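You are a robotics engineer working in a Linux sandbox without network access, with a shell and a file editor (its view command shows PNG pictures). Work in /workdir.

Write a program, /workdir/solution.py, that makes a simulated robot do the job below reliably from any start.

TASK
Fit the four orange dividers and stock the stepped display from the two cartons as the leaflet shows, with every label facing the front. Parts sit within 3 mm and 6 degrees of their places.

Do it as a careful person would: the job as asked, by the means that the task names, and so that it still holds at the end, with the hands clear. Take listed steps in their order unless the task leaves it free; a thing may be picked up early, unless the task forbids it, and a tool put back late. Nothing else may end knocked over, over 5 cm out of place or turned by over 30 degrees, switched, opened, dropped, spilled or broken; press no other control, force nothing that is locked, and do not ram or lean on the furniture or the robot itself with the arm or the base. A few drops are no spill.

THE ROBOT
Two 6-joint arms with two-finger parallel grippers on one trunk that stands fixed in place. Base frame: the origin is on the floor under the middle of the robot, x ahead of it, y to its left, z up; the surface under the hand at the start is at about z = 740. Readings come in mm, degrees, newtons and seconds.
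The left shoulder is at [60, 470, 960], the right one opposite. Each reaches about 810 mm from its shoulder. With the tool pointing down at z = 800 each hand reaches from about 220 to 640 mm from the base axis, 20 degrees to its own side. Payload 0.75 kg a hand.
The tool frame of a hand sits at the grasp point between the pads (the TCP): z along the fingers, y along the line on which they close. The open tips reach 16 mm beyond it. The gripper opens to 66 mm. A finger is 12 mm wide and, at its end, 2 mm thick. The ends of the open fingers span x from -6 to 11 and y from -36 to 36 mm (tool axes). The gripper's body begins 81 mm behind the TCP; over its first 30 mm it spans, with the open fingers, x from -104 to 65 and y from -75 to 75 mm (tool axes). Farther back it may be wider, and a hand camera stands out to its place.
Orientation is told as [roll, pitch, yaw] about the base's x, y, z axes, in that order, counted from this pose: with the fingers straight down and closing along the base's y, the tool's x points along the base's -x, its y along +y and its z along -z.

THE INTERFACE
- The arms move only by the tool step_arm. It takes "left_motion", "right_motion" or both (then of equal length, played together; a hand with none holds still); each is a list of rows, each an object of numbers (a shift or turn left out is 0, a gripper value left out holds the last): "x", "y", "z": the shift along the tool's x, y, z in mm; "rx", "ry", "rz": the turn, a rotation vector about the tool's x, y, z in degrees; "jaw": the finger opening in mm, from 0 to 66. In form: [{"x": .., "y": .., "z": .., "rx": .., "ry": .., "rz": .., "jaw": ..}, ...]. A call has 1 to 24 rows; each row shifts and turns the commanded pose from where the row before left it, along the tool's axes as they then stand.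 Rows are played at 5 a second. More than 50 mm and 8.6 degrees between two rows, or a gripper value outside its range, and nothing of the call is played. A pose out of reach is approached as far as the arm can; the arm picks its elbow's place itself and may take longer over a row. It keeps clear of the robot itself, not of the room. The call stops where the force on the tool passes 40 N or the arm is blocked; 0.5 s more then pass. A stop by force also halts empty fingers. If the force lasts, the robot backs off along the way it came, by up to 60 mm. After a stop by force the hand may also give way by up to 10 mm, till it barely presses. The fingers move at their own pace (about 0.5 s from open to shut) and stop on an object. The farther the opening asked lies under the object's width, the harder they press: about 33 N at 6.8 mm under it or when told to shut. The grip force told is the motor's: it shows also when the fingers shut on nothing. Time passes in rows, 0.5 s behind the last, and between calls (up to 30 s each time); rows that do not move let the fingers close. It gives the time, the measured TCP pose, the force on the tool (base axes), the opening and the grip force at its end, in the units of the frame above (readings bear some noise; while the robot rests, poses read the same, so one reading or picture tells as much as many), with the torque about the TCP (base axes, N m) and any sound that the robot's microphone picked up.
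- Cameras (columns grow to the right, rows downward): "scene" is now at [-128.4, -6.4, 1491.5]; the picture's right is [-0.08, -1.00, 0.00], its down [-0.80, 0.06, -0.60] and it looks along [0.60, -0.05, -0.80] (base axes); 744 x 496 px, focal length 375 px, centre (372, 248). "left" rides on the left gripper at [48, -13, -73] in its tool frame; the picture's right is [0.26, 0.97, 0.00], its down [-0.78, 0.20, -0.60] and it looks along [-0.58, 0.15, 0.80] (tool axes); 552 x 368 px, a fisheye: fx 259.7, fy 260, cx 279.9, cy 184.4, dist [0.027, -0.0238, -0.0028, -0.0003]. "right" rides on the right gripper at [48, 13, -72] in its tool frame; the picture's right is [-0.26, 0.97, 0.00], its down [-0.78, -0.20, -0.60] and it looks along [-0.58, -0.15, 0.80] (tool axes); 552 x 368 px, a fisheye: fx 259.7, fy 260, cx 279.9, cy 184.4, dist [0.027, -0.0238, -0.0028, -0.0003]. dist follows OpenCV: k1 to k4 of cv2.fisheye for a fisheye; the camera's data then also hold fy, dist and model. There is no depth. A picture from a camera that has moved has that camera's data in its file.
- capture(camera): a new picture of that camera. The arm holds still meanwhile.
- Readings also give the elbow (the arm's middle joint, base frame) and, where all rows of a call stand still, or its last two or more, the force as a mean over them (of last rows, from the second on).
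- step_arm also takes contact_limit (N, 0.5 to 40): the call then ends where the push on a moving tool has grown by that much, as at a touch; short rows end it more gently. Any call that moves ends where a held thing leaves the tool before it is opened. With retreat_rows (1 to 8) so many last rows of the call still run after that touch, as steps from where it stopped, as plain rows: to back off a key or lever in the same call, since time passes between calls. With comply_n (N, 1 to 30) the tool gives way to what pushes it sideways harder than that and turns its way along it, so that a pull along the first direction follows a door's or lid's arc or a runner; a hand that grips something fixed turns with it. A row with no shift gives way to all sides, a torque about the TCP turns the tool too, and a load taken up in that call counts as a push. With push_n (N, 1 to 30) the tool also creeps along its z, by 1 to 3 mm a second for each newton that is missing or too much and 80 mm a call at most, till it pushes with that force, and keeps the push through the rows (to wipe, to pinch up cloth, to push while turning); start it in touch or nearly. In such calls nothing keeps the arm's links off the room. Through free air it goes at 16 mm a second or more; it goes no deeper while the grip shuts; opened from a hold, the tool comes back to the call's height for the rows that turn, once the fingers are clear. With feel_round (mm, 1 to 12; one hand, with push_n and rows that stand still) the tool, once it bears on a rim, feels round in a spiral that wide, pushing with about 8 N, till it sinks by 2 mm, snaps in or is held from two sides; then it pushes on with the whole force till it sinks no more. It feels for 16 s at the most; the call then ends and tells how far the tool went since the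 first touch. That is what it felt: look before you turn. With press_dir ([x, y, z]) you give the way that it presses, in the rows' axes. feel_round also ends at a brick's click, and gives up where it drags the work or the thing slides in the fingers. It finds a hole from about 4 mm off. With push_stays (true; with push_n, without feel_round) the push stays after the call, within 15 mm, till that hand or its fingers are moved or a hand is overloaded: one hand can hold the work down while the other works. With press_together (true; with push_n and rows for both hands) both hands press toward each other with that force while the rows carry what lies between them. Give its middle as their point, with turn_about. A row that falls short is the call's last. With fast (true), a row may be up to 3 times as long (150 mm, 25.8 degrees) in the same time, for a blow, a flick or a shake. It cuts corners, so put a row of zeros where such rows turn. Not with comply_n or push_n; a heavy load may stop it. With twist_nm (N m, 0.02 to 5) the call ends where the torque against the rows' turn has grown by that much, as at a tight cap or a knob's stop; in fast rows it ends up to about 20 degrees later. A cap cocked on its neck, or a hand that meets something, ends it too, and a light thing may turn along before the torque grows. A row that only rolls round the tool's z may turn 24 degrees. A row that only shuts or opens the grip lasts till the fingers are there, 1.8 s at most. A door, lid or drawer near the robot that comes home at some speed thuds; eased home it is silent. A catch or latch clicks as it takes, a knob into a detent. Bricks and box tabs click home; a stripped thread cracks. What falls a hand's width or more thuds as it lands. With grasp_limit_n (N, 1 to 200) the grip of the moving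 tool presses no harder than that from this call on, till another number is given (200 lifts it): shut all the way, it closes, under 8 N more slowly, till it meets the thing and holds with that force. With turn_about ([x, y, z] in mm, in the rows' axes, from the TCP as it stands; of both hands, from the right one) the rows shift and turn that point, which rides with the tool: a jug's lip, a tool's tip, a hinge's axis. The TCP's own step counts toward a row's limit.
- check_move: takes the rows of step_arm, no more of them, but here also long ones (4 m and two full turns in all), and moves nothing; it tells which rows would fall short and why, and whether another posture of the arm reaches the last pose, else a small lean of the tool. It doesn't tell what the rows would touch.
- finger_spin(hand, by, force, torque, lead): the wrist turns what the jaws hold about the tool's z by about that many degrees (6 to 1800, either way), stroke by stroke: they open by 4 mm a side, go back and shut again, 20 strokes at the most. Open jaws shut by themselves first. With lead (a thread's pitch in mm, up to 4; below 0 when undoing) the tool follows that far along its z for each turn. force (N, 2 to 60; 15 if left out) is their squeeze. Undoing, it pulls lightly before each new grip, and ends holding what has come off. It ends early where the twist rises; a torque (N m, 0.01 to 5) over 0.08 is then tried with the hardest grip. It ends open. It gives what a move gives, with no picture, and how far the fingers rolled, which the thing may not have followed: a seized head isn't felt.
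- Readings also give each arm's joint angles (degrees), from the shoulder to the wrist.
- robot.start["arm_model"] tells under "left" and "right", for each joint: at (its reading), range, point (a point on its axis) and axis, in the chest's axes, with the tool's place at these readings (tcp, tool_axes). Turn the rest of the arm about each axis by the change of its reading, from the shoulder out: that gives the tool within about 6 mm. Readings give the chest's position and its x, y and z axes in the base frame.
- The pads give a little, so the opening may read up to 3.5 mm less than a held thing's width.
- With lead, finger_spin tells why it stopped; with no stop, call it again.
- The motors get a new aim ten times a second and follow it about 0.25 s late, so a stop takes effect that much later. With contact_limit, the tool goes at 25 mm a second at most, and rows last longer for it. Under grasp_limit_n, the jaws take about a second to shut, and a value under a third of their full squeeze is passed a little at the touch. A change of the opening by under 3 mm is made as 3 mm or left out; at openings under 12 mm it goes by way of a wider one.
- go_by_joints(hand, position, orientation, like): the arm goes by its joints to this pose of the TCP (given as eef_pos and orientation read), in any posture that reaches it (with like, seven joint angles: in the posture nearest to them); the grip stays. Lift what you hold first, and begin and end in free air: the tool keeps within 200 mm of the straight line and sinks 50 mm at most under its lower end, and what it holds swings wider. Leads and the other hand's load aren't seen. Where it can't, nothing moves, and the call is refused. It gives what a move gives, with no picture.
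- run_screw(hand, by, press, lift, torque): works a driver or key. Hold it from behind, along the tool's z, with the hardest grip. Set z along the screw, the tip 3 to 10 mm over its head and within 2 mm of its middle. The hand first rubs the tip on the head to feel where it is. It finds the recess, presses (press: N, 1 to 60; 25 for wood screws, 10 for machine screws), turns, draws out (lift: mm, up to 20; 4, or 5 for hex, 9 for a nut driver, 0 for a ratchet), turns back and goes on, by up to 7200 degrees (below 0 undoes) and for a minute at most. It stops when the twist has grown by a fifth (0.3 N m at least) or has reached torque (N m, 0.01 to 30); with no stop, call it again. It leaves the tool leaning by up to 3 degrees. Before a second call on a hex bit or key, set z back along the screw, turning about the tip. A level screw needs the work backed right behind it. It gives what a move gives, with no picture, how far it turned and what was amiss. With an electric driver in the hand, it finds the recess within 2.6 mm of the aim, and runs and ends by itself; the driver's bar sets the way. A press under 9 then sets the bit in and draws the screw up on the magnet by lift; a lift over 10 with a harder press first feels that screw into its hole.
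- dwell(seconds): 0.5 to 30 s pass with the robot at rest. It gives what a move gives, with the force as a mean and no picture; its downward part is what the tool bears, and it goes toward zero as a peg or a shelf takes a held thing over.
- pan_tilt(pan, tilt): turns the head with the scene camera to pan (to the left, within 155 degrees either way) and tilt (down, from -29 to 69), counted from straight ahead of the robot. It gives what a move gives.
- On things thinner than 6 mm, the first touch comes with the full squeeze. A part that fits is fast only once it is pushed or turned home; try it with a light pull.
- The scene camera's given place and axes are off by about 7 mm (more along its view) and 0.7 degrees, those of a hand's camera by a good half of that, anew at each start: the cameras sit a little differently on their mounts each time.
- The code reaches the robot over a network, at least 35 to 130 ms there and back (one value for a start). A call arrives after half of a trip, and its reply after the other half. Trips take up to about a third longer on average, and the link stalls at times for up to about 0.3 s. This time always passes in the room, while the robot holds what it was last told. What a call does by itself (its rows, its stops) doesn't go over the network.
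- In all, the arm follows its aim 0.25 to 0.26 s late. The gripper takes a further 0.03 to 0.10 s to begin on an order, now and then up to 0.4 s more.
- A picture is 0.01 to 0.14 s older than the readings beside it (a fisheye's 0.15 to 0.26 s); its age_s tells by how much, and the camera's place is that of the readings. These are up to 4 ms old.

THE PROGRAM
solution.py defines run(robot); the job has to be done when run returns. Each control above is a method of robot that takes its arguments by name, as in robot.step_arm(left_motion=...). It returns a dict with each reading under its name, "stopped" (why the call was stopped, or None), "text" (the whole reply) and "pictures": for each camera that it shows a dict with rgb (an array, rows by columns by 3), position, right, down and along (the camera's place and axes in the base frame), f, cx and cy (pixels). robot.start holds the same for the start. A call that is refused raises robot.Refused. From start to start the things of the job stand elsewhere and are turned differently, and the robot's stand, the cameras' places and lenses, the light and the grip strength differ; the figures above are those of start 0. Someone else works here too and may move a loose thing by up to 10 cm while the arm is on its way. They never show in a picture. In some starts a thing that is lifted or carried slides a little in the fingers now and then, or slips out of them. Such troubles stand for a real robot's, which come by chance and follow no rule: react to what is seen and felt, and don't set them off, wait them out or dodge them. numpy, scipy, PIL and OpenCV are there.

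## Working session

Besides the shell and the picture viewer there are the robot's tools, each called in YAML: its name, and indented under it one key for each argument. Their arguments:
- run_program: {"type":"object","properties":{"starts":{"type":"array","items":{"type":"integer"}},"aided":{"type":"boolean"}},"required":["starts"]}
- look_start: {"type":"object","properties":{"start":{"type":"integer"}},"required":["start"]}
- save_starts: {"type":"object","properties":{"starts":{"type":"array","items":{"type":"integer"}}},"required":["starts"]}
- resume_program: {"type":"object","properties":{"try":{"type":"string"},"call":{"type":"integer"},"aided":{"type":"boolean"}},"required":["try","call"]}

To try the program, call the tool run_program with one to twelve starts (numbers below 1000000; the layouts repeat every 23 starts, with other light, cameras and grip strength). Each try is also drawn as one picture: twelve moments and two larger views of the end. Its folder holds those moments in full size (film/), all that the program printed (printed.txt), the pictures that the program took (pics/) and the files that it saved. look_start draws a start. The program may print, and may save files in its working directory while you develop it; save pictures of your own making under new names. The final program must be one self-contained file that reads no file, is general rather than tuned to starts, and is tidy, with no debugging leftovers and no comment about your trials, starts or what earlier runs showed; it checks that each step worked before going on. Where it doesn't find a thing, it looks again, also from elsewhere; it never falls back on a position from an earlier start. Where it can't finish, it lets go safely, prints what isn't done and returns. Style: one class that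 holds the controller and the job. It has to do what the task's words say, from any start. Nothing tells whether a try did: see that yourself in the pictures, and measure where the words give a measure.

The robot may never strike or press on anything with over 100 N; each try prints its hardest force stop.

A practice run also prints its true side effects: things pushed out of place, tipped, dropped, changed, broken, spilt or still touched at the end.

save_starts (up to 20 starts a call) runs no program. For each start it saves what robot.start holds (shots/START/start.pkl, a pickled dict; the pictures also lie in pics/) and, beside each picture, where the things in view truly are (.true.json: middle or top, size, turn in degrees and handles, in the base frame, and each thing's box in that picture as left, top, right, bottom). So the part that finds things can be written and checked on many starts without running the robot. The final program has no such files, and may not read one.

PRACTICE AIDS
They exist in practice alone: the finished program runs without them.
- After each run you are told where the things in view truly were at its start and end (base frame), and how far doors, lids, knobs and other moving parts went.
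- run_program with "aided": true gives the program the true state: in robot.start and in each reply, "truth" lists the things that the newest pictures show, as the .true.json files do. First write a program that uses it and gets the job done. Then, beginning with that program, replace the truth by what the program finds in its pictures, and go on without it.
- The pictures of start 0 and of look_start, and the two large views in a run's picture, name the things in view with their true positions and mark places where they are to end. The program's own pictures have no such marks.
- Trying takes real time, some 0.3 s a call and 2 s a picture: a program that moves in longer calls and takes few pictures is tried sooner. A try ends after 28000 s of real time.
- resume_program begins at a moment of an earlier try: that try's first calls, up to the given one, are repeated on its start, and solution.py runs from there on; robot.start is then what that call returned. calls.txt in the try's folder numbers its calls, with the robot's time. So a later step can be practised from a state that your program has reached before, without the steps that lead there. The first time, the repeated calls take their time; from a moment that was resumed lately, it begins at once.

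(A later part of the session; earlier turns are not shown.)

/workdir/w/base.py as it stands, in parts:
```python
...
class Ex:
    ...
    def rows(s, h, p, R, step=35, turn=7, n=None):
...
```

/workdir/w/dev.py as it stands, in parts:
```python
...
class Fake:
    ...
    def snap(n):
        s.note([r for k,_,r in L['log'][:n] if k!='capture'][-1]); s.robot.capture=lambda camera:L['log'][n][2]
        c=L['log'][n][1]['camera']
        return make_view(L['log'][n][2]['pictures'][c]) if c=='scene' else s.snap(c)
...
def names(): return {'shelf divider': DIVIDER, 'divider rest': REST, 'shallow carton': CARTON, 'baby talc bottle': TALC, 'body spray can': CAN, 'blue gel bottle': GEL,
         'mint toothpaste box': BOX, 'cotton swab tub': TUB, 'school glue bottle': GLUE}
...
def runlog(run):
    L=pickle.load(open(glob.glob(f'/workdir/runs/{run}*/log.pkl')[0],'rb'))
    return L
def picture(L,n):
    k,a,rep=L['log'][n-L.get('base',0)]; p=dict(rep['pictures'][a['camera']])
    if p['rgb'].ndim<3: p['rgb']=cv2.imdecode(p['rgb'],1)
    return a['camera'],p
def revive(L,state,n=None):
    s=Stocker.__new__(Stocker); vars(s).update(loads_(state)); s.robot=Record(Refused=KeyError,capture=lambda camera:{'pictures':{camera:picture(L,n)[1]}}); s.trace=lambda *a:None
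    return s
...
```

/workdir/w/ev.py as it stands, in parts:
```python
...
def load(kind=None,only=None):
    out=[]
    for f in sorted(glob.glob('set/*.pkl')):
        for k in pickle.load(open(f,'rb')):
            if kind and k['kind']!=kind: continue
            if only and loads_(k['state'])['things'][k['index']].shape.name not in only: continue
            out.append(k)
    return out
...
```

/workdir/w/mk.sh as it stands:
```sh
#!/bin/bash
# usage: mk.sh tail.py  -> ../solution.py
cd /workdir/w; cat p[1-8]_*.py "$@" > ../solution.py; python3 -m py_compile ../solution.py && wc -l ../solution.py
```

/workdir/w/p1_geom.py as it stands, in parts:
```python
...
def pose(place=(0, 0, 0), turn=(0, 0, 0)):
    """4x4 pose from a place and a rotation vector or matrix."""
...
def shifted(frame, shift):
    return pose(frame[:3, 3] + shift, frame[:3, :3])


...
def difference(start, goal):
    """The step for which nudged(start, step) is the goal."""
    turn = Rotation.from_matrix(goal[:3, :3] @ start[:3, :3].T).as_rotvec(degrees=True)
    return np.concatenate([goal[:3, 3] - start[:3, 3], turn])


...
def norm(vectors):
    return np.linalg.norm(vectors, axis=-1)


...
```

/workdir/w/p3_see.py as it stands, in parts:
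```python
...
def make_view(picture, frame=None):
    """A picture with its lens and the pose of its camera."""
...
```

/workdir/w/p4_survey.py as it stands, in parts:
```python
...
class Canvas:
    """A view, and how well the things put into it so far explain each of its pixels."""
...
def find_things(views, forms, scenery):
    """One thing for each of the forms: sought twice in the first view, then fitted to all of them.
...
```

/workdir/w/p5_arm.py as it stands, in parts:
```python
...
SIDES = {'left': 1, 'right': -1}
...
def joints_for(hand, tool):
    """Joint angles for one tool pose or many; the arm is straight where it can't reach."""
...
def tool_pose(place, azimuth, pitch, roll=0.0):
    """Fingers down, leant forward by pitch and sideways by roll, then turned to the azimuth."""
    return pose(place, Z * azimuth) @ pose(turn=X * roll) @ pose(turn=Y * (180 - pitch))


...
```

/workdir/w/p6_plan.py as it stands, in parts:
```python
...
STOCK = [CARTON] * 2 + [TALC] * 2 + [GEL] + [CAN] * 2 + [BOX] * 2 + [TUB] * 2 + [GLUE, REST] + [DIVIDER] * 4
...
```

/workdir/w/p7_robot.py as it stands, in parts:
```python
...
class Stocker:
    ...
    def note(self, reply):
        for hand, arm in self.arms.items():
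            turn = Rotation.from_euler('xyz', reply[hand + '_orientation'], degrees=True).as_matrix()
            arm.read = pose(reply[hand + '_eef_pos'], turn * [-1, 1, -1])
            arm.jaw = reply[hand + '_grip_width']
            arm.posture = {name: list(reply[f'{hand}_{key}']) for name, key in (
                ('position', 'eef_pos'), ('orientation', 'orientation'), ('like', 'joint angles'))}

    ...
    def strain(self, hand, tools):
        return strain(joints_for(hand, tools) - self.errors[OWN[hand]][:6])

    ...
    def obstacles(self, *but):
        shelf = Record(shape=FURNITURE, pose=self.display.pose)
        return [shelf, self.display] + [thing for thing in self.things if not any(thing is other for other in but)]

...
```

run_program:
  starts: [115,116,117,118,119,124,131,135,137,140,2026,77777]
  aided: true

```text
start 115: the program did not end by itself; ended at 169 s after 72 calls; force stops 0; side effects: none; picture: runs/025_start115/film.png
truly, at the start (base frame, mm): shelf divider middle [398.0, 34.0, 772.0], turned -83.0 degrees; shelf divider middle [404.0, -16.0, 772.0], turned -83.0 degrees; shelf divider middle [410.0, -65.0, 772.0], turned -83.0 degrees; shelf divider middle [416.0, -115.0, 772.0], turned -83.0 degrees; baby talc bottle middle [623.0, 451.0, 828.0], turned -29.0 degrees; baby talc bottle middle [664.0, 366.0, 828.0], turned -114.0 degrees; body spray can middle [630.0, -338.0, 808.0], turned -21.0 degrees; body spray can middle [644.0, -427.0, 808.0], turned -126.0 degrees; blue gel bottle middle [560.0, -440.0, 812.0], turned -11.0 degrees; mint toothpaste box middle [562.0, 371.0, 761.0], turned -60.0 degrees; mint toothpaste box middle [494.0, 338.0, 761.0], turned -69.0 degrees; cotton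 swab tub middle [546.0, -351.0, 787.0], turned -146.0 degrees; cotton swab tub middle [475.0, -452.0, 787.0], turned -41.0 degrees; school glue bottle middle [462.0, -363.0, 798.0], turned -136.0 degrees; divider rest middle [407.0, -40.0, 752.0], turned -83.0 degrees; shallow carton middle [571.0, 376.0, 757.0], turned -64.0 degrees
truly, at the end (base frame, mm): shelf divider middle [398.0, 34.0, 772.0], turned -83.0 degrees; shelf divider middle [404.0, -16.0, 772.0], turned -83.0 degrees; shelf divider middle [410.0, -65.0, 772.0], turned -83.0 degrees; shelf divider middle [416.0, -115.0, 772.0], turned -83.0 degrees; baby talc bottle middle [623.0, 451.0, 828.0], turned -29.0 degrees; baby talc bottle middle [664.0, 366.0, 828.0], turned -114.0 degrees; body spray can middle [630.0, -338.0, 808.0], turned -21.0 degrees; body spray can middle [644.0, -427.0, 808.0], turned -126.0 degrees; blue gel bottle middle [560.0, -440.0, 812.0], turned -11.0 degrees; mint toothpaste box middle [562.0, 371.0, 761.0], turned -60.0 degrees; mint toothpaste box middle [494.0, 338.0, 761.0], turned -69.0 degrees; cotton swab tub middle [546.0, -351.0, 787.0], turned -146.0 degrees; cotton swab tub middle [475.0, -452.0, 787.0], turned -41.0 degrees; school glue bottle middle [462.0, -363.0, 798.0], turned -136.0 degrees; shallow carton middle [553.0, -395.0, 757.0], turned -81.0 degrees; shallow carton middle [571.0, 376.0, 757.0], turned -64.0 degrees

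start 116: the program ran to its end; ended at 1572 s after 700 calls; force stops 0; side effects: none; picture: runs/025_start116/film.png
truly, at the start (base frame, mm): shelf divider middle [421.0, 128.0, 772.0], turned -82.0 degrees; shelf divider middle [428.0, 78.0, 772.0], turned -82.0 degrees; shelf divider middle [435.0, 29.0, 772.0], turned -82.0 degrees; shelf divider middle [442.0, -21.0, 772.0], turned -82.0 degrees; baby talc bottle middle [596.0, 422.0, 828.0], turned -63.0 degrees; baby talc bottle middle [582.0, 328.0, 828.0], turned -148.0 degrees; body spray can middle [769.0, -332.0, 808.0], turned -21.0 degrees; body spray can middle [783.0, -421.0, 808.0], turned -126.0 degrees; blue gel bottle middle [699.0, -435.0, 812.0], turned -11.0 degrees; mint toothpaste box middle [500.0, 390.0, 761.0], turned -94.0 degrees; mint toothpaste box middle [426.0, 400.0, 761.0], turned -103.0 degrees; cotton swab tub middle [685.0, -346.0, 787.0], turned -146.0 degrees; cotton swab tub middle [615.0, -448.0, 787.0], turned -41.0 degrees; school glue bottle middle [601.0, -360.0, 798.0], turned -136.0 degrees; divider rest middle [431.0, 53.0, 752.0], turned -82.0 degrees; shallow carton middle [510.0, 389.0, 757.0], turned -98.0 degrees
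truly, at the end (base frame, mm): shelf divider middle [561.0, 33.0, 776.0], turned -90.0 degrees; shelf divider middle [649.0, 32.0, 810.0], turned -90.0 degrees; shelf divider middle [649.0, -127.0, 810.0], turned -90.0 degrees; shelf divider middle [561.0, -127.0, 776.0], turned -90.0 degrees; baby talc bottle middle [649.0, 80.0, 870.0], turned -90.0 degrees; baby talc bottle middle [649.0, 169.0, 870.0], turned -91.0 degrees; body spray can middle [649.0, -9.0, 850.0], turned -88.0 degrees; body spray can middle [649.0, -86.0, 850.0], turned -89.0 degrees; blue gel bottle middle [650.0, -173.0, 854.0], turned -91.0 degrees; mint toothpaste box middle [561.0, 123.0, 769.0], turned -90.0 degrees; mint toothpaste box middle [561.0, 124.0, 802.0], turned -90.0 degrees; cotton swab tub middle [560.0, -85.0, 795.0], turned -90.0 degrees; cotton swab tub middle [560.0, -10.0, 795.0], turned -90.0 degrees; school glue bottle middle [561.0, -172.0, 806.0], turned -90.0 degrees; shallow carton middle [510.0, 389.0, 757.0], turned -98.0 degrees
Looking again: the right hand has no clear way.
calls 700 time 1745
 legs 22

start 117: the program ran to its end; ended at 1574 s after 702 calls; force stops 0; side effects: none; picture: runs/025_start117/film.png
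truly, at the start (base frame, mm): shelf divider middle [433.0, 83.0, 772.0], turned -69.0 degrees; shelf divider middle [451.0, 36.0, 772.0], turned -69.0 degrees; shelf divider middle [469.0, -10.0, 772.0], turned -69.0 degrees; shelf divider middle [487.0, -57.0, 772.0], turned -69.0 degrees; baby talc bottle middle [592.0, 411.0, 828.0], turned -33.0 degrees; baby talc bottle middle [627.0, 322.0, 828.0], turned -118.0 degrees; body spray can middle [675.0, -457.0, 808.0], turned -62.0 degrees; body spray can middle [627.0, -533.0, 808.0], turned -167.0 degrees; blue gel bottle middle [555.0, -488.0, 812.0], turned -52.0 degrees; mint toothpaste box middle [525.0, 336.0, 761.0], turned -64.0 degrees; mint toothpaste box middle [455.0, 308.0, 761.0], turned -73.0 degrees; cotton swab tub middle [603.0, -412.0, 787.0], turned 173.0 degrees; cotton swab tub middle [483.0, -443.0, 787.0], turned -82.0 degrees; school glue bottle middle [531.0, -367.0, 798.0], turned -177.0 degrees; divider rest middle [460.0, 13.0, 752.0], turned -69.0 degrees; shallow carton middle [534.0, 339.0, 757.0], turned -68.0 degrees
truly, at the end (base frame, mm): shelf divider middle [699.0, -177.0, 810.0], turned -90.0 degrees; shelf divider middle [611.0, -177.0, 776.0], turned -90.0 degrees; shelf divider middle [611.0, -18.0, 776.0], turned -90.0 degrees; shelf divider middle [699.0, -17.0, 810.0], turned -90.0 degrees; baby talc bottle middle [699.0, 29.0, 870.0], turned -91.0 degrees; baby talc bottle middle [699.0, 118.0, 870.0], turned -91.0 degrees; body spray can middle [698.0, -135.0, 850.0], turned -89.0 degrees; body spray can middle [698.0, -60.0, 850.0], turned -90.0 degrees; blue gel bottle middle [699.0, -222.0, 854.0], turned -90.0 degrees; mint toothpaste box middle [612.0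, 73.0, 769.0], turned -90.0 degrees; mint toothpaste box middle [610.0, 73.0, 802.0], turned -91.0 degrees; cotton swab tub middle [612.0, -59.0, 795.0], turned -90.0 degrees; cotton swab tub middle [610.0, -134.0, 795.0], turned -91.0 degrees; school glue bottle middle [611.0, -221.0, 806.0], turned -91.0 degrees; shallow carton middle [580.0, -450.0, 757.0], turned -122.0 degrees; shallow carton middle [534.0, 339.0, 757.0], turned -68.0 degrees
calls 702 time 1726
 legs 24

start 118: the program ran to its end; ended at 1885 s after 823 calls; force stops 0; side effects: none; picture: runs/025_start118/film.png
truly, at the start (base frame, mm): shelf divider middle [388.0, -100.0, 772.0], turned -77.0 degrees; shelf divider middle [399.0, -149.0, 772.0], turned -77.0 degrees; shelf divider middle [411.0, -198.0, 772.0], turned -77.0 degrees; shelf divider middle [423.0, -246.0, 772.0], turned -77.0 degrees; baby talc bottle middle [564.0, 376.0, 828.0], turned -34.0 degrees; baby talc bottle middle [599.0, 287.0, 828.0], turned -119.0 degrees; body spray can middle [652.0, -447.0, 808.0], turned -24.0 degrees; body spray can middle [661.0, -537.0, 808.0], turned -129.0 degrees; blue gel bottle middle [577.0, -546.0, 812.0], turned -14.0 degrees; mint toothpaste box middle [497.0, 301.0, 761.0], turned -65.0 degrees; mint toothpaste box middle [427.0, 274.0, 761.0], turned -74.0 degrees; cotton swab tub middle [567.0, -456.0, 787.0], turned -149.0 degrees; cotton swab tub middle [492.0, -555.0, 787.0], turned -44.0 degrees; school glue bottle middle [483.0, -465.0, 798.0], turned -139.0 degrees; divider rest middle [405.0, -173.0, 752.0], turned -77.0 degrees; shallow carton middle [572.0, -501.0, 757.0], turned -84.0 degrees
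truly, at the end (base frame, mm): shelf divider middle [649.0, -68.0, 810.0], turned -90.0 degrees; shelf divider middle [649.0, -227.0, 810.0], turned -90.0 degrees; shelf divider middle [561.0, -69.0, 776.0], turned -90.0 degrees; shelf divider middle [561.0, -227.0, 776.0], turned -90.0 degrees; baby talc bottle middle [648.0, 68.0, 870.0], turned -90.0 degrees; baby talc bottle middle [649.0, -20.0, 870.0], turned -90.0 degrees; body spray can middle [649.0, -109.0, 850.0], turned -89.0 degrees; body spray can middle [649.0, -184.0, 850.0], turned -89.0 degrees; blue gel bottle middle [649.0, -273.0, 854.0], turned -91.0 degrees; mint toothpaste box middle [561.0, 25.0, 769.0], turned -90.0 degrees; mint toothpaste box middle [561.0, 24.0, 802.0], turned -91.0 degrees; cotton swab tub middle [561.0, -110.0, 795.0], turned -90.0 degrees; cotton swab tub middle [597.0, -438.0, 771.0], turned 85.0 degrees; school glue bottle middle [561.0, -272.0, 806.0], turned -89.0 degrees; shallow carton middle [572.0, -501.0, 757.0], turned -84.0 degrees; shallow carton middle [506.0, 305.0, 757.0], turned -68.0 degrees
time: 1321.3
left_eef_pos: [314.9, 578.5, 1039.0]
left_orientation: [-5.6, -0.3, 3.8]
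left_wrist_force: [0.7, -0.3, 0.2]
left_wrist_torque: [-0.01, 0.0, -0.02]
left_grip_width: 66.0
left_finger_force: 0.0
left_joint angles: [-26.8, -14.2, 0.0, 109.5, 5.2, 86.7, -23.5]
left_elbow: [46.1, 463.1, 1265.2]
right_eef_pos: [490.8, -557.7, 969.4]
right_orientation: [-0.4, -24.4, 65.3]
right_wrist_force: [
Looking again: the right arm stopped: stopped in row 6 (right hand): the held thing left the tool; the commanded pose is now the measured one.
Looking again: the tub is not where it was.
Looking again: the tub is not where it was.
Looking again: the tub is not where it was.
Looking again: the tub is not where it was.
Not done: the tub at [ 48.5 -85.1] in the display.
calls 823 time 2048
 legs 24

start 119: the program ran to its end; ended at 1342 s after 597 calls; force stops 0; side effects: none; picture: runs/025_start119/film.png
truly, at the start (base frame, mm): shelf divider middle [443.0, -68.0, 772.0], turned -100.0 degrees; shelf divider middle [434.0, -118.0, 772.0], turned -100.0 degrees; shelf divider middle [425.0, -167.0, 772.0], turned -100.0 degrees; shelf divider middle [416.0, -216.0, 772.0], turned -100.0 degrees; baby talc bottle middle [753.0, 388.0, 828.0], turned -42.0 degrees; baby talc bottle middle [775.0, 296.0, 828.0], turned -127.0 degrees; body spray can middle [605.0, -384.0, 808.0], turned -21.0 degrees; body spray can middle [618.0, -473.0, 808.0], turned -126.0 degrees; blue gel bottle middle [534.0, -486.0, 812.0], turned -11.0 degrees; mint toothpaste box middle [676.0, 324.0, 761.0], turned -73.0 degrees; mint toothpaste box middle [603.0, 306.0, 761.0], turned -82.0 degrees; cotton swab tub middle [521.0, -397.0, 787.0], turned -146.0 degrees; cotton swab tub middle [450.0, -499.0, 787.0], turned -41.0 degrees; school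 glue bottle middle [437.0, -410.0, 798.0], turned -136.0 degrees; divider rest middle [430.0, -142.0, 752.0], turned -100.0 degrees; shallow carton middle [528.0, -441.0, 757.0], turned -81.0 degrees
truly, at the end (base frame, mm): shelf divider middle [649.0, -18.0, 810.0], turned -90.0 degrees; shelf divider middle [649.0, -178.0, 810.0], turned -90.0 degrees; shelf divider middle [561.0, -18.0, 776.0], turned -90.0 degrees; shelf divider middle [561.0, -177.0, 776.0], turned -90.0 degrees; baby talc bottle middle [649.0, 29.0, 870.0], turned -90.0 degrees; baby talc bottle middle [650.0, 118.0, 870.0], turned -89.0 degrees; body spray can middle [649.0, -135.0, 850.0], turned -89.0 degrees; body spray can middle [650.0, -61.0, 850.0], turned -91.0 degrees; blue gel bottle middle [650.0, -222.0, 854.0], turned -91.0 degrees; mint toothpaste box middle [561.0, 74.0, 802.0], turned -90.0 degrees; mint toothpaste box middle [560.0, 74.0, 769.0], turned -90.0 degrees; cotton swab tub middle [561.0, -61.0, 795.0], turned -89.0 degrees; cotton swab tub middle [559.0, -135.0, 795.0], turned -90.0 degrees; school glue bottle middle [561.0, -222.0, 806.0], turned -89.0 degrees; shallow carton middle [527.0, -441.0, 757.0], turned -81.0 degrees
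calls 597 time 1523
 legs 18

start 124: the program ran to its end; ended at 1606 s after 675 calls; force stops 0; side effects: none; picture: runs/025_start124/film.png
truly, at the start (base frame, mm): shelf divider middle [450.0, 46.0, 772.0], turned -96.0 degrees; shelf divider middle [445.0, -4.0, 772.0], turned -96.0 degrees; shelf divider middle [439.0, -54.0, 772.0], turned -96.0 degrees; shelf divider middle [434.0, -103.0, 772.0], turned -96.0 degrees; baby talc bottle middle [784.0, 430.0, 828.0], turned -57.0 degrees; baby talc bottle middle [780.0, 335.0, 828.0], turned -142.0 degrees; body spray can middle [617.0, -372.0, 808.0], turned -46.0 degrees; body spray can middle [593.0, -459.0, 808.0], turned -151.0 degrees; blue gel bottle middle [511.0, -436.0, 812.0], turned -36.0 degrees; mint toothpaste box middle [692.0, 388.0, 761.0], turned -88.0 degrees; mint toothpaste box middle [617.0, 390.0, 761.0], turned -97.0 degrees; cotton swab tub middle [535.0, -349.0, 787.0], turned -171.0 degrees; cotton swab tub middle [429.0, -413.0, 787.0], turned -66.0 degrees; school glue bottle middle [454.0, -326.0, 798.0], turned -161.0 degrees; divider rest middle [442.0, -29.0, 752.0], turned -96.0 degrees; shallow carton middle [523.0, -392.0, 757.0], turned -106.0 degrees
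truly, at the end (base frame, mm): shelf divider middle [561.0, 32.0, 776.0], turned -90.0 degrees; shelf divider middle [649.0, -128.0, 810.0], turned -90.0 degrees; shelf divider middle [649.0, 32.0, 810.0], turned -90.0 degrees; shelf divider middle [561.0, -127.0, 776.0], turned -90.0 degrees; baby talc bottle middle [648.0, 78.0, 870.0], turned -90.0 degrees; baby talc bottle middle [649.0, 169.0, 870.0], turned -90.0 degrees; body spray can middle [650.0, -85.0, 850.0], turned -90.0 degrees; body spray can middle [650.0, -10.0, 850.0], turned -88.0 degrees; blue gel bottle middle [648.0, -172.0, 854.0], turned -91.0 degrees; mint toothpaste box middle [560.0, 125.0, 769.0], turned -90.0 degrees; mint toothpaste box middle [561.0, 125.0, 802.0], turned -90.0 degrees; cotton swab tub middle [562.0, -11.0, 795.0], turned -90.0 degrees; cotton swab tub middle [561.0, -83.0, 795.0], turned -90.0 degrees; school glue bottle middle [562.0, -171.0, 806.0], turned -90.0 degrees; shallow carton middle [523.0, -392.0, 757.0], turned -106.0 degrees
time: 613.1
left_eef_pos: [314.1, 585.9, 1041.7]
left_orientation: [-0.2, 0.2, -0.6]
left_wrist_force: [0.8, 0.1, -0.8]
left_wrist_torque: [-0.04, 0.04, -0.03]
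left_grip_width: 66.0
left_finger_force: 0.0
left_joint angles: [-24.6, -14.8, 0.0, 109.3, 0.1, 85.8, -25.2]
left_elbow: [43.1, 462.3, 1265.0]
right_eef_pos: [614.5, -362.0, 903.0]
right_orientation: [0.7, -42.5, 65.8]
right_wrist_force: [2
Looking again: the right arm stopped: stopped in row 1 (right hand): the held thing left the tool; the commanded pose is now the measured one.
time: 825.3
left_eef_pos: [313.9, 586.6, 1042.1]
left_orientation: [0.2, 0.7, -0.7]
left_wrist_force: [1.4, 1.3, 0.7]
left_wrist_torque: [-0.01, 0.05, 0.02]
left_grip_width: 66.0
left_finger_force: 0.1
left_joint angles: [-24.3, -14.6, 0.0, 109.1, -0.5, 86.1, -25.1]
left_elbow: [43.9, 463.0, 1265.0]
right_eef_pos: [506.0, -432.5, 1007.2]
right_orientation: [2.2, -31.6, 75.8]
right_wrist_force: [2.
Looking again: the right arm stopped: stopped in row 7 (right hand): the held thing left the tool; the commanded pose is now the measured one.
time: 1065.0
left_eef_pos: [691.4, 388.0, 824.5]
left_orientation: [-16.4, -0.6, 91.5]
left_wrist_force: [2.8, -0.5, -0.4]
left_wrist_torque: [-0.03, 0.04, 0.01]
left_grip_width: 7.5
left_finger_force: 0.3
left_joint angles: [8.4, 58.1, 0.0, 41.9, -3.7, 64.0, 100.9]
left_elbow: [343.0, 427.9, 1068.0]
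right_eef_pos: [312.3, -591.6, 1053.4]
right_orientation: [-1.8, 2.2, -1.0]
right_wrist_force: [0.
Looking again: the left arm stopped: stopped in row 6 (left hand): the held thing left the tool; the commanded pose is now the measured one.
calls 675 time 1812
 legs 22

start 131: the program ran to its end; ended at 1868 s after 781 calls; force stops 0; side effects: none; picture: runs/025_start131/film.png
truly, at the start (base frame, mm): shelf divider middle [364.0, 127.0, 772.0], turned -61.0 degrees; shelf divider middle [388.0, 83.0, 772.0], turned -61.0 degrees; shelf divider middle [413.0, 40.0, 772.0], turned -61.0 degrees; shelf divider middle [437.0, -4.0, 772.0], turned -61.0 degrees; baby talc bottle middle [741.0, 545.0, 828.0], turned -48.0 degrees; baby talc bottle middle [752.0, 451.0, 828.0], turned -133.0 degrees; body spray can middle [639.0, -255.0, 808.0], turned -37.0 degrees; body spray can middle [628.0, -344.0, 808.0], turned -142.0 degrees; blue gel bottle middle [544.0, -334.0, 812.0], turned -27.0 degrees; mint toothpaste box middle [657.0, 489.0, 761.0], turned -79.0 degrees; mint toothpaste box middle [583.0, 479.0, 761.0], turned -88.0 degrees; cotton swab tub middle [555.0, -245.0, 787.0], turned -162.0 degrees; cotton swab tub middle [459.0, -324.0, 787.0], turned -57.0 degrees; school glue bottle middle [470.0, -235.0, 798.0], turned -152.0 degrees; divider rest middle [401.0, 61.0, 752.0], turned -61.0 degrees
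truly, at the end (base frame, mm): shelf divider middle [562.0, 131.0, 776.0], turned -90.0 degrees; shelf divider middle [649.0, -27.0, 810.0], turned -90.0 degrees; shelf divider middle [649.0, 131.0, 810.0], turned -90.0 degrees; shelf divider middle [561.0, -27.0, 776.0], turned -90.0 degrees; baby talc bottle middle [648.0, 267.0, 870.0], turned -90.0 degrees; baby talc bottle middle [649.0, 179.0, 870.0], turned -91.0 degrees; body spray can middle [648.0, 89.0, 850.0], turned -91.0 degrees; body spray can middle [648.0, 14.0, 850.0], turned -91.0 degrees; blue gel bottle middle [650.0, -72.0, 854.0], turned -91.0 degrees; mint toothpaste box middle [561.0, 224.0, 769.0], turned -90.0 degrees; mint toothpaste box middle [561.0, 225.0, 802.0], turned -90.0 degrees; cotton swab tub middle [562.0, 15.0, 795.0], turned -89.0 degrees; cotton swab tub middle [220.0, -82.0, 783.0], turned -172.0 degrees; school glue bottle middle [560.0, -73.0, 806.0], turned -90.0 degrees
Looking again: the tub is not where it was.
Looking again: the tub cannot be brought to its place.
Looking again: the tub cannot be brought to its place.
Looking again: the tub cannot be brought to its place.
Looking again: the tub cannot be brought to its place.
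Not done: the tub at [ 48.5 -10. ] in the display.
calls 781 time 1991
 legs 23

start 135: the program did not end by itself; ended at 170 s after 71 calls; force stops 0; side effects: none; picture: runs/025_start135/film.png
truly, at the start (base frame, mm): shelf divider middle [374.0, -44.0, 772.0], turned -61.0 degrees; shelf divider middle [398.0, -88.0, 772.0], turned -61.0 degrees; shelf divider middle [422.0, -132.0, 772.0], turned -61.0 degrees; shelf divider middle [447.0, -175.0, 772.0], turned -61.0 degrees; baby talc bottle middle [571.0, 377.0, 828.0], turned -24.0 degrees; baby talc bottle middle [619.0, 295.0, 828.0], turned -109.0 degrees; body spray can middle [662.0, -433.0, 808.0], turned -23.0 degrees; body spray can middle [673.0, -522.0, 808.0], turned -128.0 degrees; blue gel bottle middle [588.0, -532.0, 812.0], turned -13.0 degrees; mint toothpaste box middle [516.0, 292.0, 761.0], turned -55.0 degrees; mint toothpaste box middle [452.0, 254.0, 761.0], turned -64.0 degrees; cotton swab tub middle [578.0, -442.0, 787.0], turned -148.0 degrees; cotton swab tub middle [504.0, -542.0, 787.0], turned -43.0 degrees; school glue bottle middle [494.0, -452.0, 798.0], turned -138.0 degrees; divider rest middle [410.0, -110.0, 752.0], turned -61.0 degrees; shallow carton middle [525.0, 297.0, 757.0], turned -59.0 degrees
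truly, at the end (base frame, mm): shelf divider middle [374.0, -44.0, 772.0], turned -61.0 degrees; shelf divider middle [398.0, -88.0, 772.0], turned -61.0 degrees; shelf divider middle [422.0, -132.0, 772.0], turned -61.0 degrees; shelf divider middle [447.0, -175.0, 772.0], turned -61.0 degrees; baby talc bottle middle [571.0, 377.0, 828.0], turned -24.0 degrees; baby talc bottle middle [619.0, 295.0, 828.0], turned -109.0 degrees; body spray can middle [662.0, -433.0, 808.0], turned -23.0 degrees; body spray can middle [673.0, -522.0, 808.0], turned -128.0 degrees; blue gel bottle middle [588.0, -532.0, 812.0], turned -13.0 degrees; mint toothpaste box middle [516.0, 292.0, 761.0], turned -55.0 degrees; mint toothpaste box middle [452.0, 254.0, 761.0], turned -64.0 degrees; cotton swab tub middle [578.0, -442.0, 787.0], turned -148.0 degrees; cotton swab tub middle [504.0, -542.0, 787.0], turned -43.0 degrees; school glue bottle middle [494.0, -452.0, 798.0], turned -138.0 degrees; shallow carton middle [583.0, -487.0, 757.0], turned -83.0 degrees

start 137: the program ran to its end; ended at 1480 s after 638 calls; force stops 0; side effects: none; picture: runs/025_start137/film.png
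truly, at the start (base frame, mm): shelf divider middle [433.0, 136.0, 772.0], turned -90.0 degrees; shelf divider middle [433.0, 86.0, 772.0], turned -90.0 degrees; shelf divider middle [434.0, 36.0, 772.0], turned -90.0 degrees; shelf divider middle [434.0, -14.0, 772.0], turned -90.0 degrees; baby talc bottle middle [767.0, 436.0, 828.0], turned -60.0 degrees; baby talc bottle middle [758.0, 342.0, 828.0], turned -145.0 degrees; body spray can middle [641.0, -370.0, 808.0], turned -49.0 degrees; body spray can middle [611.0, -455.0, 808.0], turned -154.0 degrees; blue gel bottle middle [531.0, -427.0, 812.0], turned -39.0 degrees; mint toothpaste box middle [673.0, 400.0, 761.0], turned -91.0 degrees; mint toothpaste box middle [599.0, 406.0, 761.0], turned -100.0 degrees; cotton swab tub middle [561.0, -342.0, 787.0], turned -174.0 degrees; cotton swab tub middle [451.0, -398.0, 787.0], turned -69.0 degrees; school glue bottle middle [481.0, -313.0, 798.0], turned -164.0 degrees; divider rest middle [434.0, 61.0, 752.0], turned -90.0 degrees
truly, at the end (base frame, mm): shelf divider middle [561.0, 32.0, 776.0], turned -90.0 degrees; shelf divider middle [650.0, 31.0, 810.0], turned -90.0 degrees; shelf divider middle [649.0, -127.0, 810.0], turned -90.0 degrees; shelf divider middle [561.0, -127.0, 776.0], turned -90.0 degrees; baby talc bottle middle [648.0, 80.0, 870.0], turned -91.0 degrees; baby talc bottle middle [650.0, 168.0, 870.0], turned -90.0 degrees; body spray can middle [649.0, -84.0, 850.0], turned -89.0 degrees; body spray can middle [648.0, -10.0, 850.0], turned -88.0 degrees; blue gel bottle middle [649.0, -172.0, 854.0], turned -90.0 degrees; mint toothpaste box middle [562.0, 124.0, 769.0], turned -90.0 degrees; mint toothpaste box middle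 [561.0, 123.0, 802.0], turned -90.0 degrees; cotton swab tub middle [562.0, -10.0, 795.0], turned -90.0 degrees; cotton swab tub middle [562.0, -86.0, 795.0], turned -90.0 degrees; school glue bottle middle [561.0, -172.0, 806.0], turned -90.0 degrees; shallow carton middle [546.0, -384.0, 757.0], turned -109.0 degrees
calls 638 time 1635
 legs 19

start 140: the program did not end by itself; ended at 174 s after 71 calls; force stops 0; side effects: none; picture: runs/025_start140/film.png
truly, at the start (base frame, mm): shelf divider middle [433.0, 83.0, 772.0], turned -69.0 degrees; shelf divider middle [451.0, 36.0, 772.0], turned -69.0 degrees; shelf divider middle [469.0, -10.0, 772.0], turned -69.0 degrees; shelf divider middle [487.0, -57.0, 772.0], turned -69.0 degrees; baby talc bottle middle [592.0, 411.0, 828.0], turned -33.0 degrees; baby talc bottle middle [627.0, 323.0, 828.0], turned -118.0 degrees; body spray can middle [675.0, -457.0, 808.0], turned -62.0 degrees; body spray can middle [628.0, -533.0, 808.0], turned -167.0 degrees; blue gel bottle middle [556.0, -488.0, 812.0], turned -52.0 degrees; mint toothpaste box middle [524.0, 336.0, 761.0], turned -64.0 degrees; mint toothpaste box middle [455.0, 308.0, 761.0], turned -73.0 degrees; cotton swab tub middle [603.0, -412.0, 787.0], turned 173.0 degrees; cotton swab tub middle [484.0, -443.0, 787.0], turned -82.0 degrees; school glue bottle middle [531.0, -367.0, 798.0], turned -177.0 degrees; divider rest middle [460.0, 13.0, 752.0], turned -69.0 degrees; shallow carton middle [579.0, -450.0, 757.0], turned -122.0 degrees
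truly, at the end (base frame, mm): shelf divider middle [433.0, 83.0, 772.0], turned -69.0 degrees; shelf divider middle [451.0, 36.0, 772.0], turned -69.0 degrees; shelf divider middle [469.0, -10.0, 772.0], turned -69.0 degrees; shelf divider middle [487.0, -57.0, 772.0], turned -69.0 degrees; baby talc bottle middle [592.0, 411.0, 828.0], turned -33.0 degrees; baby talc bottle middle [627.0, 323.0, 828.0], turned -118.0 degrees; body spray can middle [675.0, -457.0, 808.0], turned -62.0 degrees; body spray can middle [628.0, -533.0, 808.0], turned -167.0 degrees; blue gel bottle middle [556.0, -488.0, 812.0], turned -52.0 degrees; mint toothpaste box middle [524.0, 336.0, 761.0], turned -64.0 degrees; mint toothpaste box middle [455.0, 308.0, 761.0], turned -73.0 degrees; cotton swab tub middle [603.0, -412.0, 787.0], turned 173.0 degrees; cotton swab tub middle [484.0, -443.0, 787.0], turned -82.0 degrees; school glue bottle middle [531.0, -367.0, 798.0], turned -177.0 degrees; shallow carton middle [579.0, -450.0, 757.0], turned -122.0 degrees; shallow carton middle [534.0, 339.0, 757.0], turned -68.0 degrees

start 2026: the program did not end by itself; ended at 165 s after 70 calls; force stops 0; side effects: none; picture: runs/025_start2026/film.png
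truly, at the start (base frame, mm): shelf divider middle [433.0, 83.0, 772.0], turned -69.0 degrees; shelf divider middle [451.0, 36.0, 772.0], turned -69.0 degrees; shelf divider middle [469.0, -10.0, 772.0], turned -69.0 degrees; shelf divider middle [487.0, -57.0, 772.0], turned -69.0 degrees; baby talc bottle middle [592.0, 411.0, 828.0], turned -33.0 degrees; baby talc bottle middle [627.0, 322.0, 828.0], turned -118.0 degrees; body spray can middle [675.0, -457.0, 808.0], turned -62.0 degrees; body spray can middle [627.0, -533.0, 808.0], turned -167.0 degrees; blue gel bottle middle [555.0, -488.0, 812.0], turned -52.0 degrees; mint toothpaste box middle [525.0, 336.0, 761.0], turned -64.0 degrees; mint toothpaste box middle [455.0, 308.0, 761.0], turned -73.0 degrees; cotton swab tub middle [603.0, -412.0, 787.0], turned 173.0 degrees; cotton swab tub middle [483.0, -443.0, 787.0], turned -82.0 degrees; school glue bottle middle [531.0, -367.0, 798.0], turned -177.0 degrees; divider rest middle [460.0, 13.0, 752.0], turned -69.0 degrees; shallow carton middle [534.0, 339.0, 757.0], turned -68.0 degrees
truly, at the end (base frame, mm): shelf divider middle [433.0, 83.0, 772.0], turned -69.0 degrees; shelf divider middle [451.0, 36.0, 772.0], turned -69.0 degrees; shelf divider middle [469.0, -10.0, 772.0], turned -69.0 degrees; shelf divider middle [487.0, -57.0, 772.0], turned -69.0 degrees; baby talc bottle middle [592.0, 411.0, 828.0], turned -33.0 degrees; baby talc bottle middle [627.0, 322.0, 828.0], turned -118.0 degrees; body spray can middle [675.0, -457.0, 808.0], turned -62.0 degrees; body spray can middle [627.0, -533.0, 808.0], turned -167.0 degrees; blue gel bottle middle [555.0, -488.0, 812.0], turned -52.0 degrees; mint toothpaste box middle [525.0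, 336.0, 761.0], turned -64.0 degrees; mint toothpaste box middle [455.0, 308.0, 761.0], turned -73.0 degrees; cotton swab tub middle [603.0, -412.0, 787.0], turned 173.0 degrees; cotton swab tub middle [483.0, -443.0, 787.0], turned -82.0 degrees; school glue bottle middle [531.0, -367.0, 798.0], turned -177.0 degrees; shallow carton middle [579.0, -450.0, 757.0], turned -122.0 degrees; shallow carton middle [534.0, 339.0, 757.0], turned -68.0 degrees

start 77777: the program ran to its end; ended at 1426 s after 628 calls; force stops 0; side effects: none; picture: runs/025_start77777/film.png
truly, at the start (base frame, mm): shelf divider middle [427.0, 140.0, 772.0], turned -108.0 degrees; shelf divider middle [412.0, 93.0, 772.0], turned -108.0 degrees; shelf divider middle [397.0, 45.0, 772.0], turned -108.0 degrees; shelf divider middle [381.0, -3.0, 772.0], turned -108.0 degrees; baby talc bottle middle [743.0, 373.0, 828.0], turned -72.0 degrees; baby talc bottle middle [716.0, 282.0, 828.0], turned -157.0 degrees; body spray can middle [727.0, -384.0, 808.0], turned -39.0 degrees; body spray can middle [714.0, -473.0, 808.0], turned -144.0 degrees; blue gel bottle middle [630.0, -460.0, 812.0], turned -29.0 degrees; mint toothpaste box middle [644.0, 355.0, 761.0], turned -103.0 degrees; mint toothpaste box middle [572.0, 377.0, 761.0], turned -112.0 degrees; cotton swab tub middle [643.0, -371.0, 787.0], turned -164.0 degrees; cotton swab tub middle [546.0, -448.0, 787.0], turned -59.0 degrees; school glue bottle middle [559.0, -359.0, 798.0], turned -154.0 degrees; divider rest middle [404.0, 69.0, 752.0], turned -108.0 degrees
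truly, at the end (base frame, mm): shelf divider middle [561.0, 32.0, 776.0], turned -90.0 degrees; shelf divider middle [649.0, 32.0, 810.0], turned -90.0 degrees; shelf divider middle [561.0, -127.0, 776.0], turned -90.0 degrees; shelf divider middle [649.0, -127.0, 810.0], turned -90.0 degrees; baby talc bottle middle [649.0, 79.0, 870.0], turned -90.0 degrees; baby talc bottle middle [650.0, 167.0, 870.0], turned -90.0 degrees; body spray can middle [649.0, -85.0, 850.0], turned -90.0 degrees; body spray can middle [649.0, -9.0, 850.0], turned -88.0 degrees; blue gel bottle middle [650.0, -173.0, 854.0], turned -91.0 degrees; mint toothpaste box middle [561.0, 123.0, 769.0], turned -91.0 degrees; mint toothpaste box middle [561.0, 125.0, 802.0], turned -90.0 degrees; cotton swab tub middle [560.0, -11.0, 795.0], turned -90.0 degrees; cotton swab tub middle [561.0, -85.0, 795.0], turned -90.0 degrees; school glue bottle middle [561.0, -171.0, 806.0], turned -90.0 degrees
calls 628 time 1599
 legs 20
```

```bash
cd /workdir; for s in 115 135 140 2026; do echo == $s; tail -c 600 runs/025_start$s/printed.txt; tail -2 runs/025_start$s/calls.txt | cut -c1-200; tail -3 runs/025_start$s/trace.txt 2>/dev/null| cut -c1-200; ls runs/025_start$s; done; free -m; ps aux --sort=-rss | head -5 | cut -c1-200; dmesg 2>/dev/null | tail -5; cat /sys/fs/cgroup/memory.max /sys/fs/cgroup/memory.events /sys/fs/cgroup/memory.peak 2>/dev/null; df -h /tmp /dev/shm
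```

```text
== 115
71 169.0 s step_arm
72 169.0 s capture
#4 survey box 8 box 21 talc 16 talc 16 gel 14 can 12 can 13 toot 13 toot 14 tub 14 tub 13 glue 13 box [411. -54. 740.] divi 12 divi 11 divi 11 divi 11
calls.txt
film
film.png
pics
printed.txt
solution.py
trace.txt
== 135
70 169.6 s step_arm
71 169.6 s capture
#4 survey box 23 box 800 talc 19 talc 19 gel 20 can 20 can 21 toot 19 toot 18 tub 20 tub 19 glue 20 box [388. -80. 740.] divi 13 divi 14 divi 18 divi 14
calls.txt
film
film.png
pics
printed.txt
solution.py
trace.txt
== 140
70 173.7 s step_arm
71 173.9 s capture
#4 survey box 21 box 20 talc 22 talc 23 gel 17 can 20 can 20 toot 21 toot 20 tub 16 tub 16 glue 18 box [448.  11. 740.] divi 17 divi 15 divi 14 divi 15
calls.txt
film
film.png
pics
printed.txt
solution.py
trace.txt
== 2026
69 164.9 s step_arm
70 165.0 s capture
#4 survey box 15 box 7 talc 7 talc 8 gel 11 can 10 can 11 toot 9 toot 10 tub 11 tub 10 glue 10 box [470.   9. 740.] divi 10 divi 9 divi 11 divi 9
calls.txt
film
film.png
pics
printed.txt
solution.py
trace.txt
               total        used        free      shared  buff/cache   available
Mem:            3984         367        3435          13         423        3617
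Swap:              0           0           0
USER       PID %CPU %MEM    VSZ   RSS TTY      STAT START   TIME COMMAND
root         1  0.3  0.3  67204 14580 ?        S<Ll 09:33   2:40 /process_api --firecracker-init --addr 0.0.0.0:2024 --max-ws-buffer-size 32768 --block-local-connections --log-vsock-port 5002 --contro
agent    10454  0.0  0.1   7112  4204 ?        R    21:20   0:00 ps aux --sort=-rss
agent    10456  0.0  0.0   7696  3324 ?        S    21:20   0:00 cut -c1-200
Filesystem      Size  Used Avail Use% Mounted on
/dev/vda        252G  7.5G   74G  10% /
tmpfs           3.9G     0  3.9G   0% /dev/shm
```

```bash
cd /workdir; grep -n "tub\|Looking\|survey" runs/025_start131/trace.txt | cut -c1-170 | tail -28; echo; grep -n "tub\|Looking\|survey" runs/025_start118/trace.txt | cut -c1-170 | tail -26
```

```text
248:#536 leg tub left pitch 35 az -20 [-3.77  1.37 84.73] to [562.  14. 753.] True 0.5 t 1374
249:   #540 look tub True m 0.62 l 0.80 true-est [-1.3  0.9  0.2] yaw 0.4 tilt 0 z0 752 OFF [ 1.5  1.4 -0.6 -0.4]
265:   #562 look tub True m 0.61 l 0.88 true-est [-0.9  1.5 -0.1] yaw 0.4 tilt 0 z0 752 OFF [ 1.  -0.2 -0.3  0.7]
287:   #598 look tub True m 0.66 l 0.87 true-est [-0.1  1.2  0.3] yaw -0.1 tilt 0 z0 744 
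288:#598 leg tub right pitch 24 az -10 [-0.97 -2.68 85.39] to [280.   0. 742.] False 1.8 t 1491
289:   #602 look tub True m 0.66 l 0.58 true-est [2.  1.2 1.5] yaw -0.9 tilt 0 z0 744 
299:#620 leg tub left pitch 24 az -60 [-1.42  2.47 85.39] to [562.  89. 753.] True 0.1 t 1541
300:   #625 look tub False m 0.12 l 0.00 true-est [-60.6 -80.2  -1.8] yaw -1.1 tilt 0 z0 740 
301:Looking again: the tub is not where it was.
302:#628 survey box [ 548. -290.  742.] box [666. 488. 742.] tub 2 box [405.  60. 742.]
303:   #645 look tub False m 0.42 l 0.08 true-est [-0.6 -2.  -0.3] yaw -82.4 tilt 0 z0 740 
304:   #649 look tub True m 0.67 l 0.64 true-est [ 0.9 -1.9 -0.3] yaw 1.9 tilt 0 z0 740 
305:Looking again: the tub cannot be brought to its place.
306:#652 survey box [ 548. -289.  742.] box [665. 487. 742.] tub 2 box [405.  59. 742.]
307:   #669 look tub False m 0.42 l 0.06 true-est [-0.7 -2.4 -0.3] yaw -82.2 tilt 0 z0 740 
308:   #672 look tub True m 0.66 l 0.63 true-est [ 1.  -2.1 -0.6] yaw 1.9 tilt 0 z0 740 
309:Looking again: the tub cannot be brought to its place.
310:#675 survey box [ 547. -290.  742.] box [666. 485. 742.] tub 3 box [405.  59. 742.]
311:   #692 look tub False m 0.43 l 0.00 true-est [-0.9 -2.2 -0.3] yaw -81.6 tilt 0 z0 740 
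312:   #696 look tub True m 0.68 l 0.61 true-est [ 1.3 -2.1 -0.6] yaw 2.0 tilt 0 z0 740 
313:Looking again: the tub cannot be brought to its place.
314:#699 survey box [ 546. -292.  742.] box [666. 485. 742.] tub 2 box [404.  60. 742.]
315:   #716 look tub False m 0.42 l 0.04 true-est [-1.  -2.1  0.3] yaw -82.2 tilt 0 z0 740 
316:   #720 look tub True m 0.71 l 0.63 true-est [ 1.4 -1.9 -0.6] yaw 2.0 tilt 0 z0 740 
317:Looking again: the tub cannot be brought to its place.
318:#723 survey box [ 550. -293.  742.] box [667. 485. 742.] tub 2 box [405.  59. 742.]
330:   #773 look tub True m 0.61 l 0.89 true-est [-1.   1.6  0.2] yaw 0.3 tilt 0 z0 752 OFF [ 1.2 -0.3 -0.5  0.7]
332:Not done: the tub at [ 48.5 -10. ] in the display.

308:#616 leg tub right pitch 24 az 20 [-2.68 -0.97 85.39] to [ 565. -183.  750.] True 0.2 t 1492
309:   #620 look tub True m 0.74 l 0.77 true-est [-4.7  1.1  3.3] yaw -0.2 tilt 0 z0 744 
324:Looking again: the right arm stopped: stopped in row 6 (right hand): the held thing left the tool; the commanded pose is now the measured one.
325:#633 survey box 5 box 4 tub 15 glue 5 box [ 411. -173.  739.]
326:   #649 look tub False m 0.21 l 0.03 true-est [ -1.1  -1.4 -18. ] yaw 175.6 tilt 90 z0 734 
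327:   #653 look tub False m 0.20 l 0.45 true-est [ -7.6  -6.1 -14.4] yaw -117.3 tilt 90 z0 734 
328:   #658 look tub False m 0.20 l 0.24 true-est [ 36.2  13.8 -19.3] yaw 175.1 tilt 90 z0 734 
329:Looking again: the tub is not where it was.
330:#661 survey box 7 box 808 tub 15 glue 6 box [ 413. -173.  739.]
331:   #677 look tub False m 0.24 l 0.00 true-est [  5.   -9.1 -17.1] yaw 175.6 tilt 90 z0 734 
332:   #681 look tub False m 0.23 l 0.41 true-est [ -6.2  -6.7 -13.6] yaw -121.6 tilt 90 z0 734 
333:   #685 look tub False m 0.23 l 0.08 true-est [ 28.5 -23.6 -15.2] yaw 174.8 tilt 90 z0 734 
334:Looking again: the tub is not where it was.
335:#688 survey box 1 box 809 tub 14 glue 5 box [ 412. -175.  739.]
336:   #704 look tub False m 0.24 l 0.00 true-est [  4.7  -2.5 -18.2] yaw 175.0 tilt 90 z0 734 
337:   #708 look tub False m 0.20 l 0.45 true-est [ -8.   -6.9 -13.6] yaw -113.9 tilt 90 z0 734 
338:   #713 look tub False m 0.23 l 0.31 true-est [ 34.6  15.1 -18.6] yaw 174.7 tilt 90 z0 734 
339:Looking again: the tub is not where it was.
340:#716 survey box 6 box 808 tub 15 glue 6 box [ 413. -173.  739.]
341:   #732 look tub False m 0.32 l 0.02 true-est [ 12.6   2.1 -16.8] yaw 175.6 tilt 90 z0 734 
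342:   #736 look tub False m 0.20 l 0.44 true-est [ -7.4  -5.6 -15.3] yaw -118.0 tilt 90 z0 734 
343:   #741 look tub False m 0.20 l 0.25 true-est [ 35.1  13.2 -18.9] yaw 174.4 tilt 90 z0 734 
344:Looking again: the tub is not where it was.
345:#744 survey box 6 box 807 tub 13 glue 5 box [ 411. -173.  739.]
368:   #816 look tub True m 0.63 l 0.81 true-est [-3.9 -2.2  2.3] yaw 0.5 tilt 0 z0 752 OFF [-0.3  0.1 -0.4 -0.4]
370:Not done: the tub at [ 48.5 -85.1] in the display.
```

```bash
cd /workdir/w; export OMP_NUM_THREADS=1 OPENBLAS_NUM_THREADS=1
cat > slips.py <<'E'
from dev import *
for d in sorted(glob.glob('../runs/0[12]*')):
    if not os.path.exists(d+'/log.pkl'): continue
    try: L=pickle.load(open(d+'/log.pkl','rb'))
    except Exception as e: continue
    log=L['log']; grips=0
    for n,(k,a,rep) in enumerate(log):
        if k=='step_arm' and 'grasp_limit_n' in a: g=n; grips+=1
        if k=='step_arm' and rep['stopped'] and 'left the tool' in rep['stopped']:
            h='left' if 'left_motion' in a else 'right'; p0=np.array(log[g][2][h+'_eef_pos']); pb=np.array([r for kk,_,r in log[:n] if kk=='step_arm'][-1][h+'_eef_pos'])
            tr=[t for t in (log[g+1][2].get('truth') or [])]; t=min([t for t in tr if t['name'] in names() and 'carton' not in t['name'] and 'rest' not in t['name']],key=lambda t:norm(t['centre']-p0)) if tr else None
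            after=[r['truth'] for kk,aa,r in log[n:] if aa.get('camera')=='scene' and r.get('truth')]
            u=min([x for x in after[0] if x['name']==t['name']],key=lambda x:norm(np.array(x['centre'])-t['centre'])) if after and t else None
            print(d[8:],n,'grip',grips,t and t['name'],'t %.1f'%(rep['time']-log[g][2]['time']),'before',(pb-p0).round(),'stop',(rep[h+'_eef_pos']-p0).round(),rep['stopped'][11:17],'of',len(a[h+'_motion']),u and (np.array(u['centre'])-t['centre'],u['tilt']))
E
python3 slips.py; ls ../runs | sed -n '20,200p' | cut -c1-3 | uniq -c | tr '\n' ' '
```

```text
017_start7 333 grip 7 body spray can t 4.4 before [ 0. -1. 43.] stop [ 1. -1. 47.] row 1  of 7 (array([2., 2., 0.]), 0)
022_start28 563 grip 18 cotton swab tub t 2.6 before [0. 0. 0.] stop [-1. -1. 46.] row 6  of 6 (array([-10., -17.,   0.]), 0)
022_start28 648 grip 21 school glue bottle t 3.1 before [0. 0. 0.] stop [ 0.  2. 43.] row 6  of 6 (array([ 0.,  0., -1.]), 0)
022_start37 210 grip 5 body spray can t 3.2 before [0. 0. 0.] stop [-1.  2. 51.] row 6  of 6 (array([-1.,  1.,  0.]), 0)
022_start37 467 grip 16 blue gel bottle t 2.9 before [0. 0. 0.] stop [ 0.  1. 49.] row 5  of 5 (array([-1., -2., -1.]), 0)
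023_start29 217 grip 6 body spray can t 2.8 before [0. 0. 0.] stop [ 0.  0. 41.] row 6  of 6 (array([ 1., -3.,  0.]), 0)
025_start118 626 grip 23 cotton swab tub t 6.8 before [-2. -0. 41.] stop [ -3.  -1. 138.] row 6  of 6 (array([105., 116., -16.]), 90)
025_start124 262 grip 8 body spray can t 5.6 before [ 0. -0. 43.] stop [ 1. -1. 48.] row 1  of 6 (array([3., 1., 0.]), 0)
025_start124 352 grip 11 blue gel bottle t 5.9 before [ 0. -1. 41.] stop [  1.  -4. 191.] row 7  of 7 (array([4., 4., 0.]), 0)
025_start124 451 grip 15 mint toothpaste box t 3.4 before [0. 0. 0.] stop [ 2.  1. 47.] row 6  of 6 (array([7., 0., 0.]), 0)
      5 015       4 016       4 017       1 018       1 019       4 020       8 022       8 023       4 024      12 025 
```

```bash
cd /workdir/w; export OMP_NUM_THREADS=1 OPENBLAS_NUM_THREADS=1; cat > t.py <<'E'
from dev import *
import resource, tracemalloc
L=runlog('025_start119'); ks=sorted(L['states']); print(ks[:4]); n=ks[1]
caps=[i for i,(k,a,_) in enumerate(L['log']) if k=='capture' and i>n][:7]; print(caps)
s=revive(L,L['states'][n]); views=[]
for i in caps:
    s.note([r for k,_,r in L['log'][:i] if k!='capture'][-1]); c,p=picture(L,i)
    if c=='scene': v=make_view(p); v.pose=v.guess=s.display.pose@s.head
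    else: s.robot.capture=lambda camera:{'pictures':{camera:p}}; v=s.snap(c)
    views.append(v)
del L; s.things=[]
tracemalloc.start(); t0=time.time(); c=Canvas(views[0],s.obstacles()); print('canvas',[x>>20 for x in tracemalloc.get_traced_memory()]); del c; tracemalloc.reset_peak()
r=find_things(views,list(STOCK),s.obstacles()); print([x>>20 for x in tracemalloc.get_traced_memory()],time.time()-t0, resource.getrusage(0).ru_maxrss>>10)
E
python3 t.py
```

```text
[4, 57, 71, 73]
[58, 60, 62, 64, 67, 69, 71]
canvas [47, 134]
[0, 304] 28.18624758720398 501
```

```bash
cd /workdir/w; export OMP_NUM_THREADS=1 OPENBLAS_NUM_THREADS=1; cp t.py mem.py; cat > e11.py <<'E'


def run(robot):
    s = Stocker(robot); first = True
    for hand, y in (('right', -80), ('right', -300), ('left', 0)):
        for az, pitch in ((0, 0), (60, 0), (90, 0), (0, 24), (60, 24), (90, 45), (0, -15)):
            out = []
            for z in (765, 790, 820, 850):
                least = None
                for x in range(270, 160, -15):
                    goal = tool_pose((x, y, z), -az * SIDES[hand], pitch); over = shifted(goal, Z * 150); rows = []; aim = s.arms[hand].aim
                    if not np.isfinite(strain(joints_for(hand, goal))): least = str(least) + 's'; break
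                    for g in (over, goal):
                        rows.append(dict(zip(('x', 'y', 'z', 'rx', 'ry', 'rz'), (difference(aim, g).reshape(2, 3) @ aim[:3, :3]).ravel().tolist()))); aim = g
                    text = robot.check_move(**{hand + '_motion': rows})['text']
                    if first: print(text[:300]); good = text[:40]; first = False
                    if text[:40] != good: open('why.txt', 'a').write('%s %s %s\n' % ((hand, x, y, z, az, pitch), text[:400].replace('\n', ' '), '')); break
                    least = x
                out.append(least)
            print(hand, y, az, pitch, out)
E
./mk.sh e11.py
```

```text
1887 ../solution.py
```

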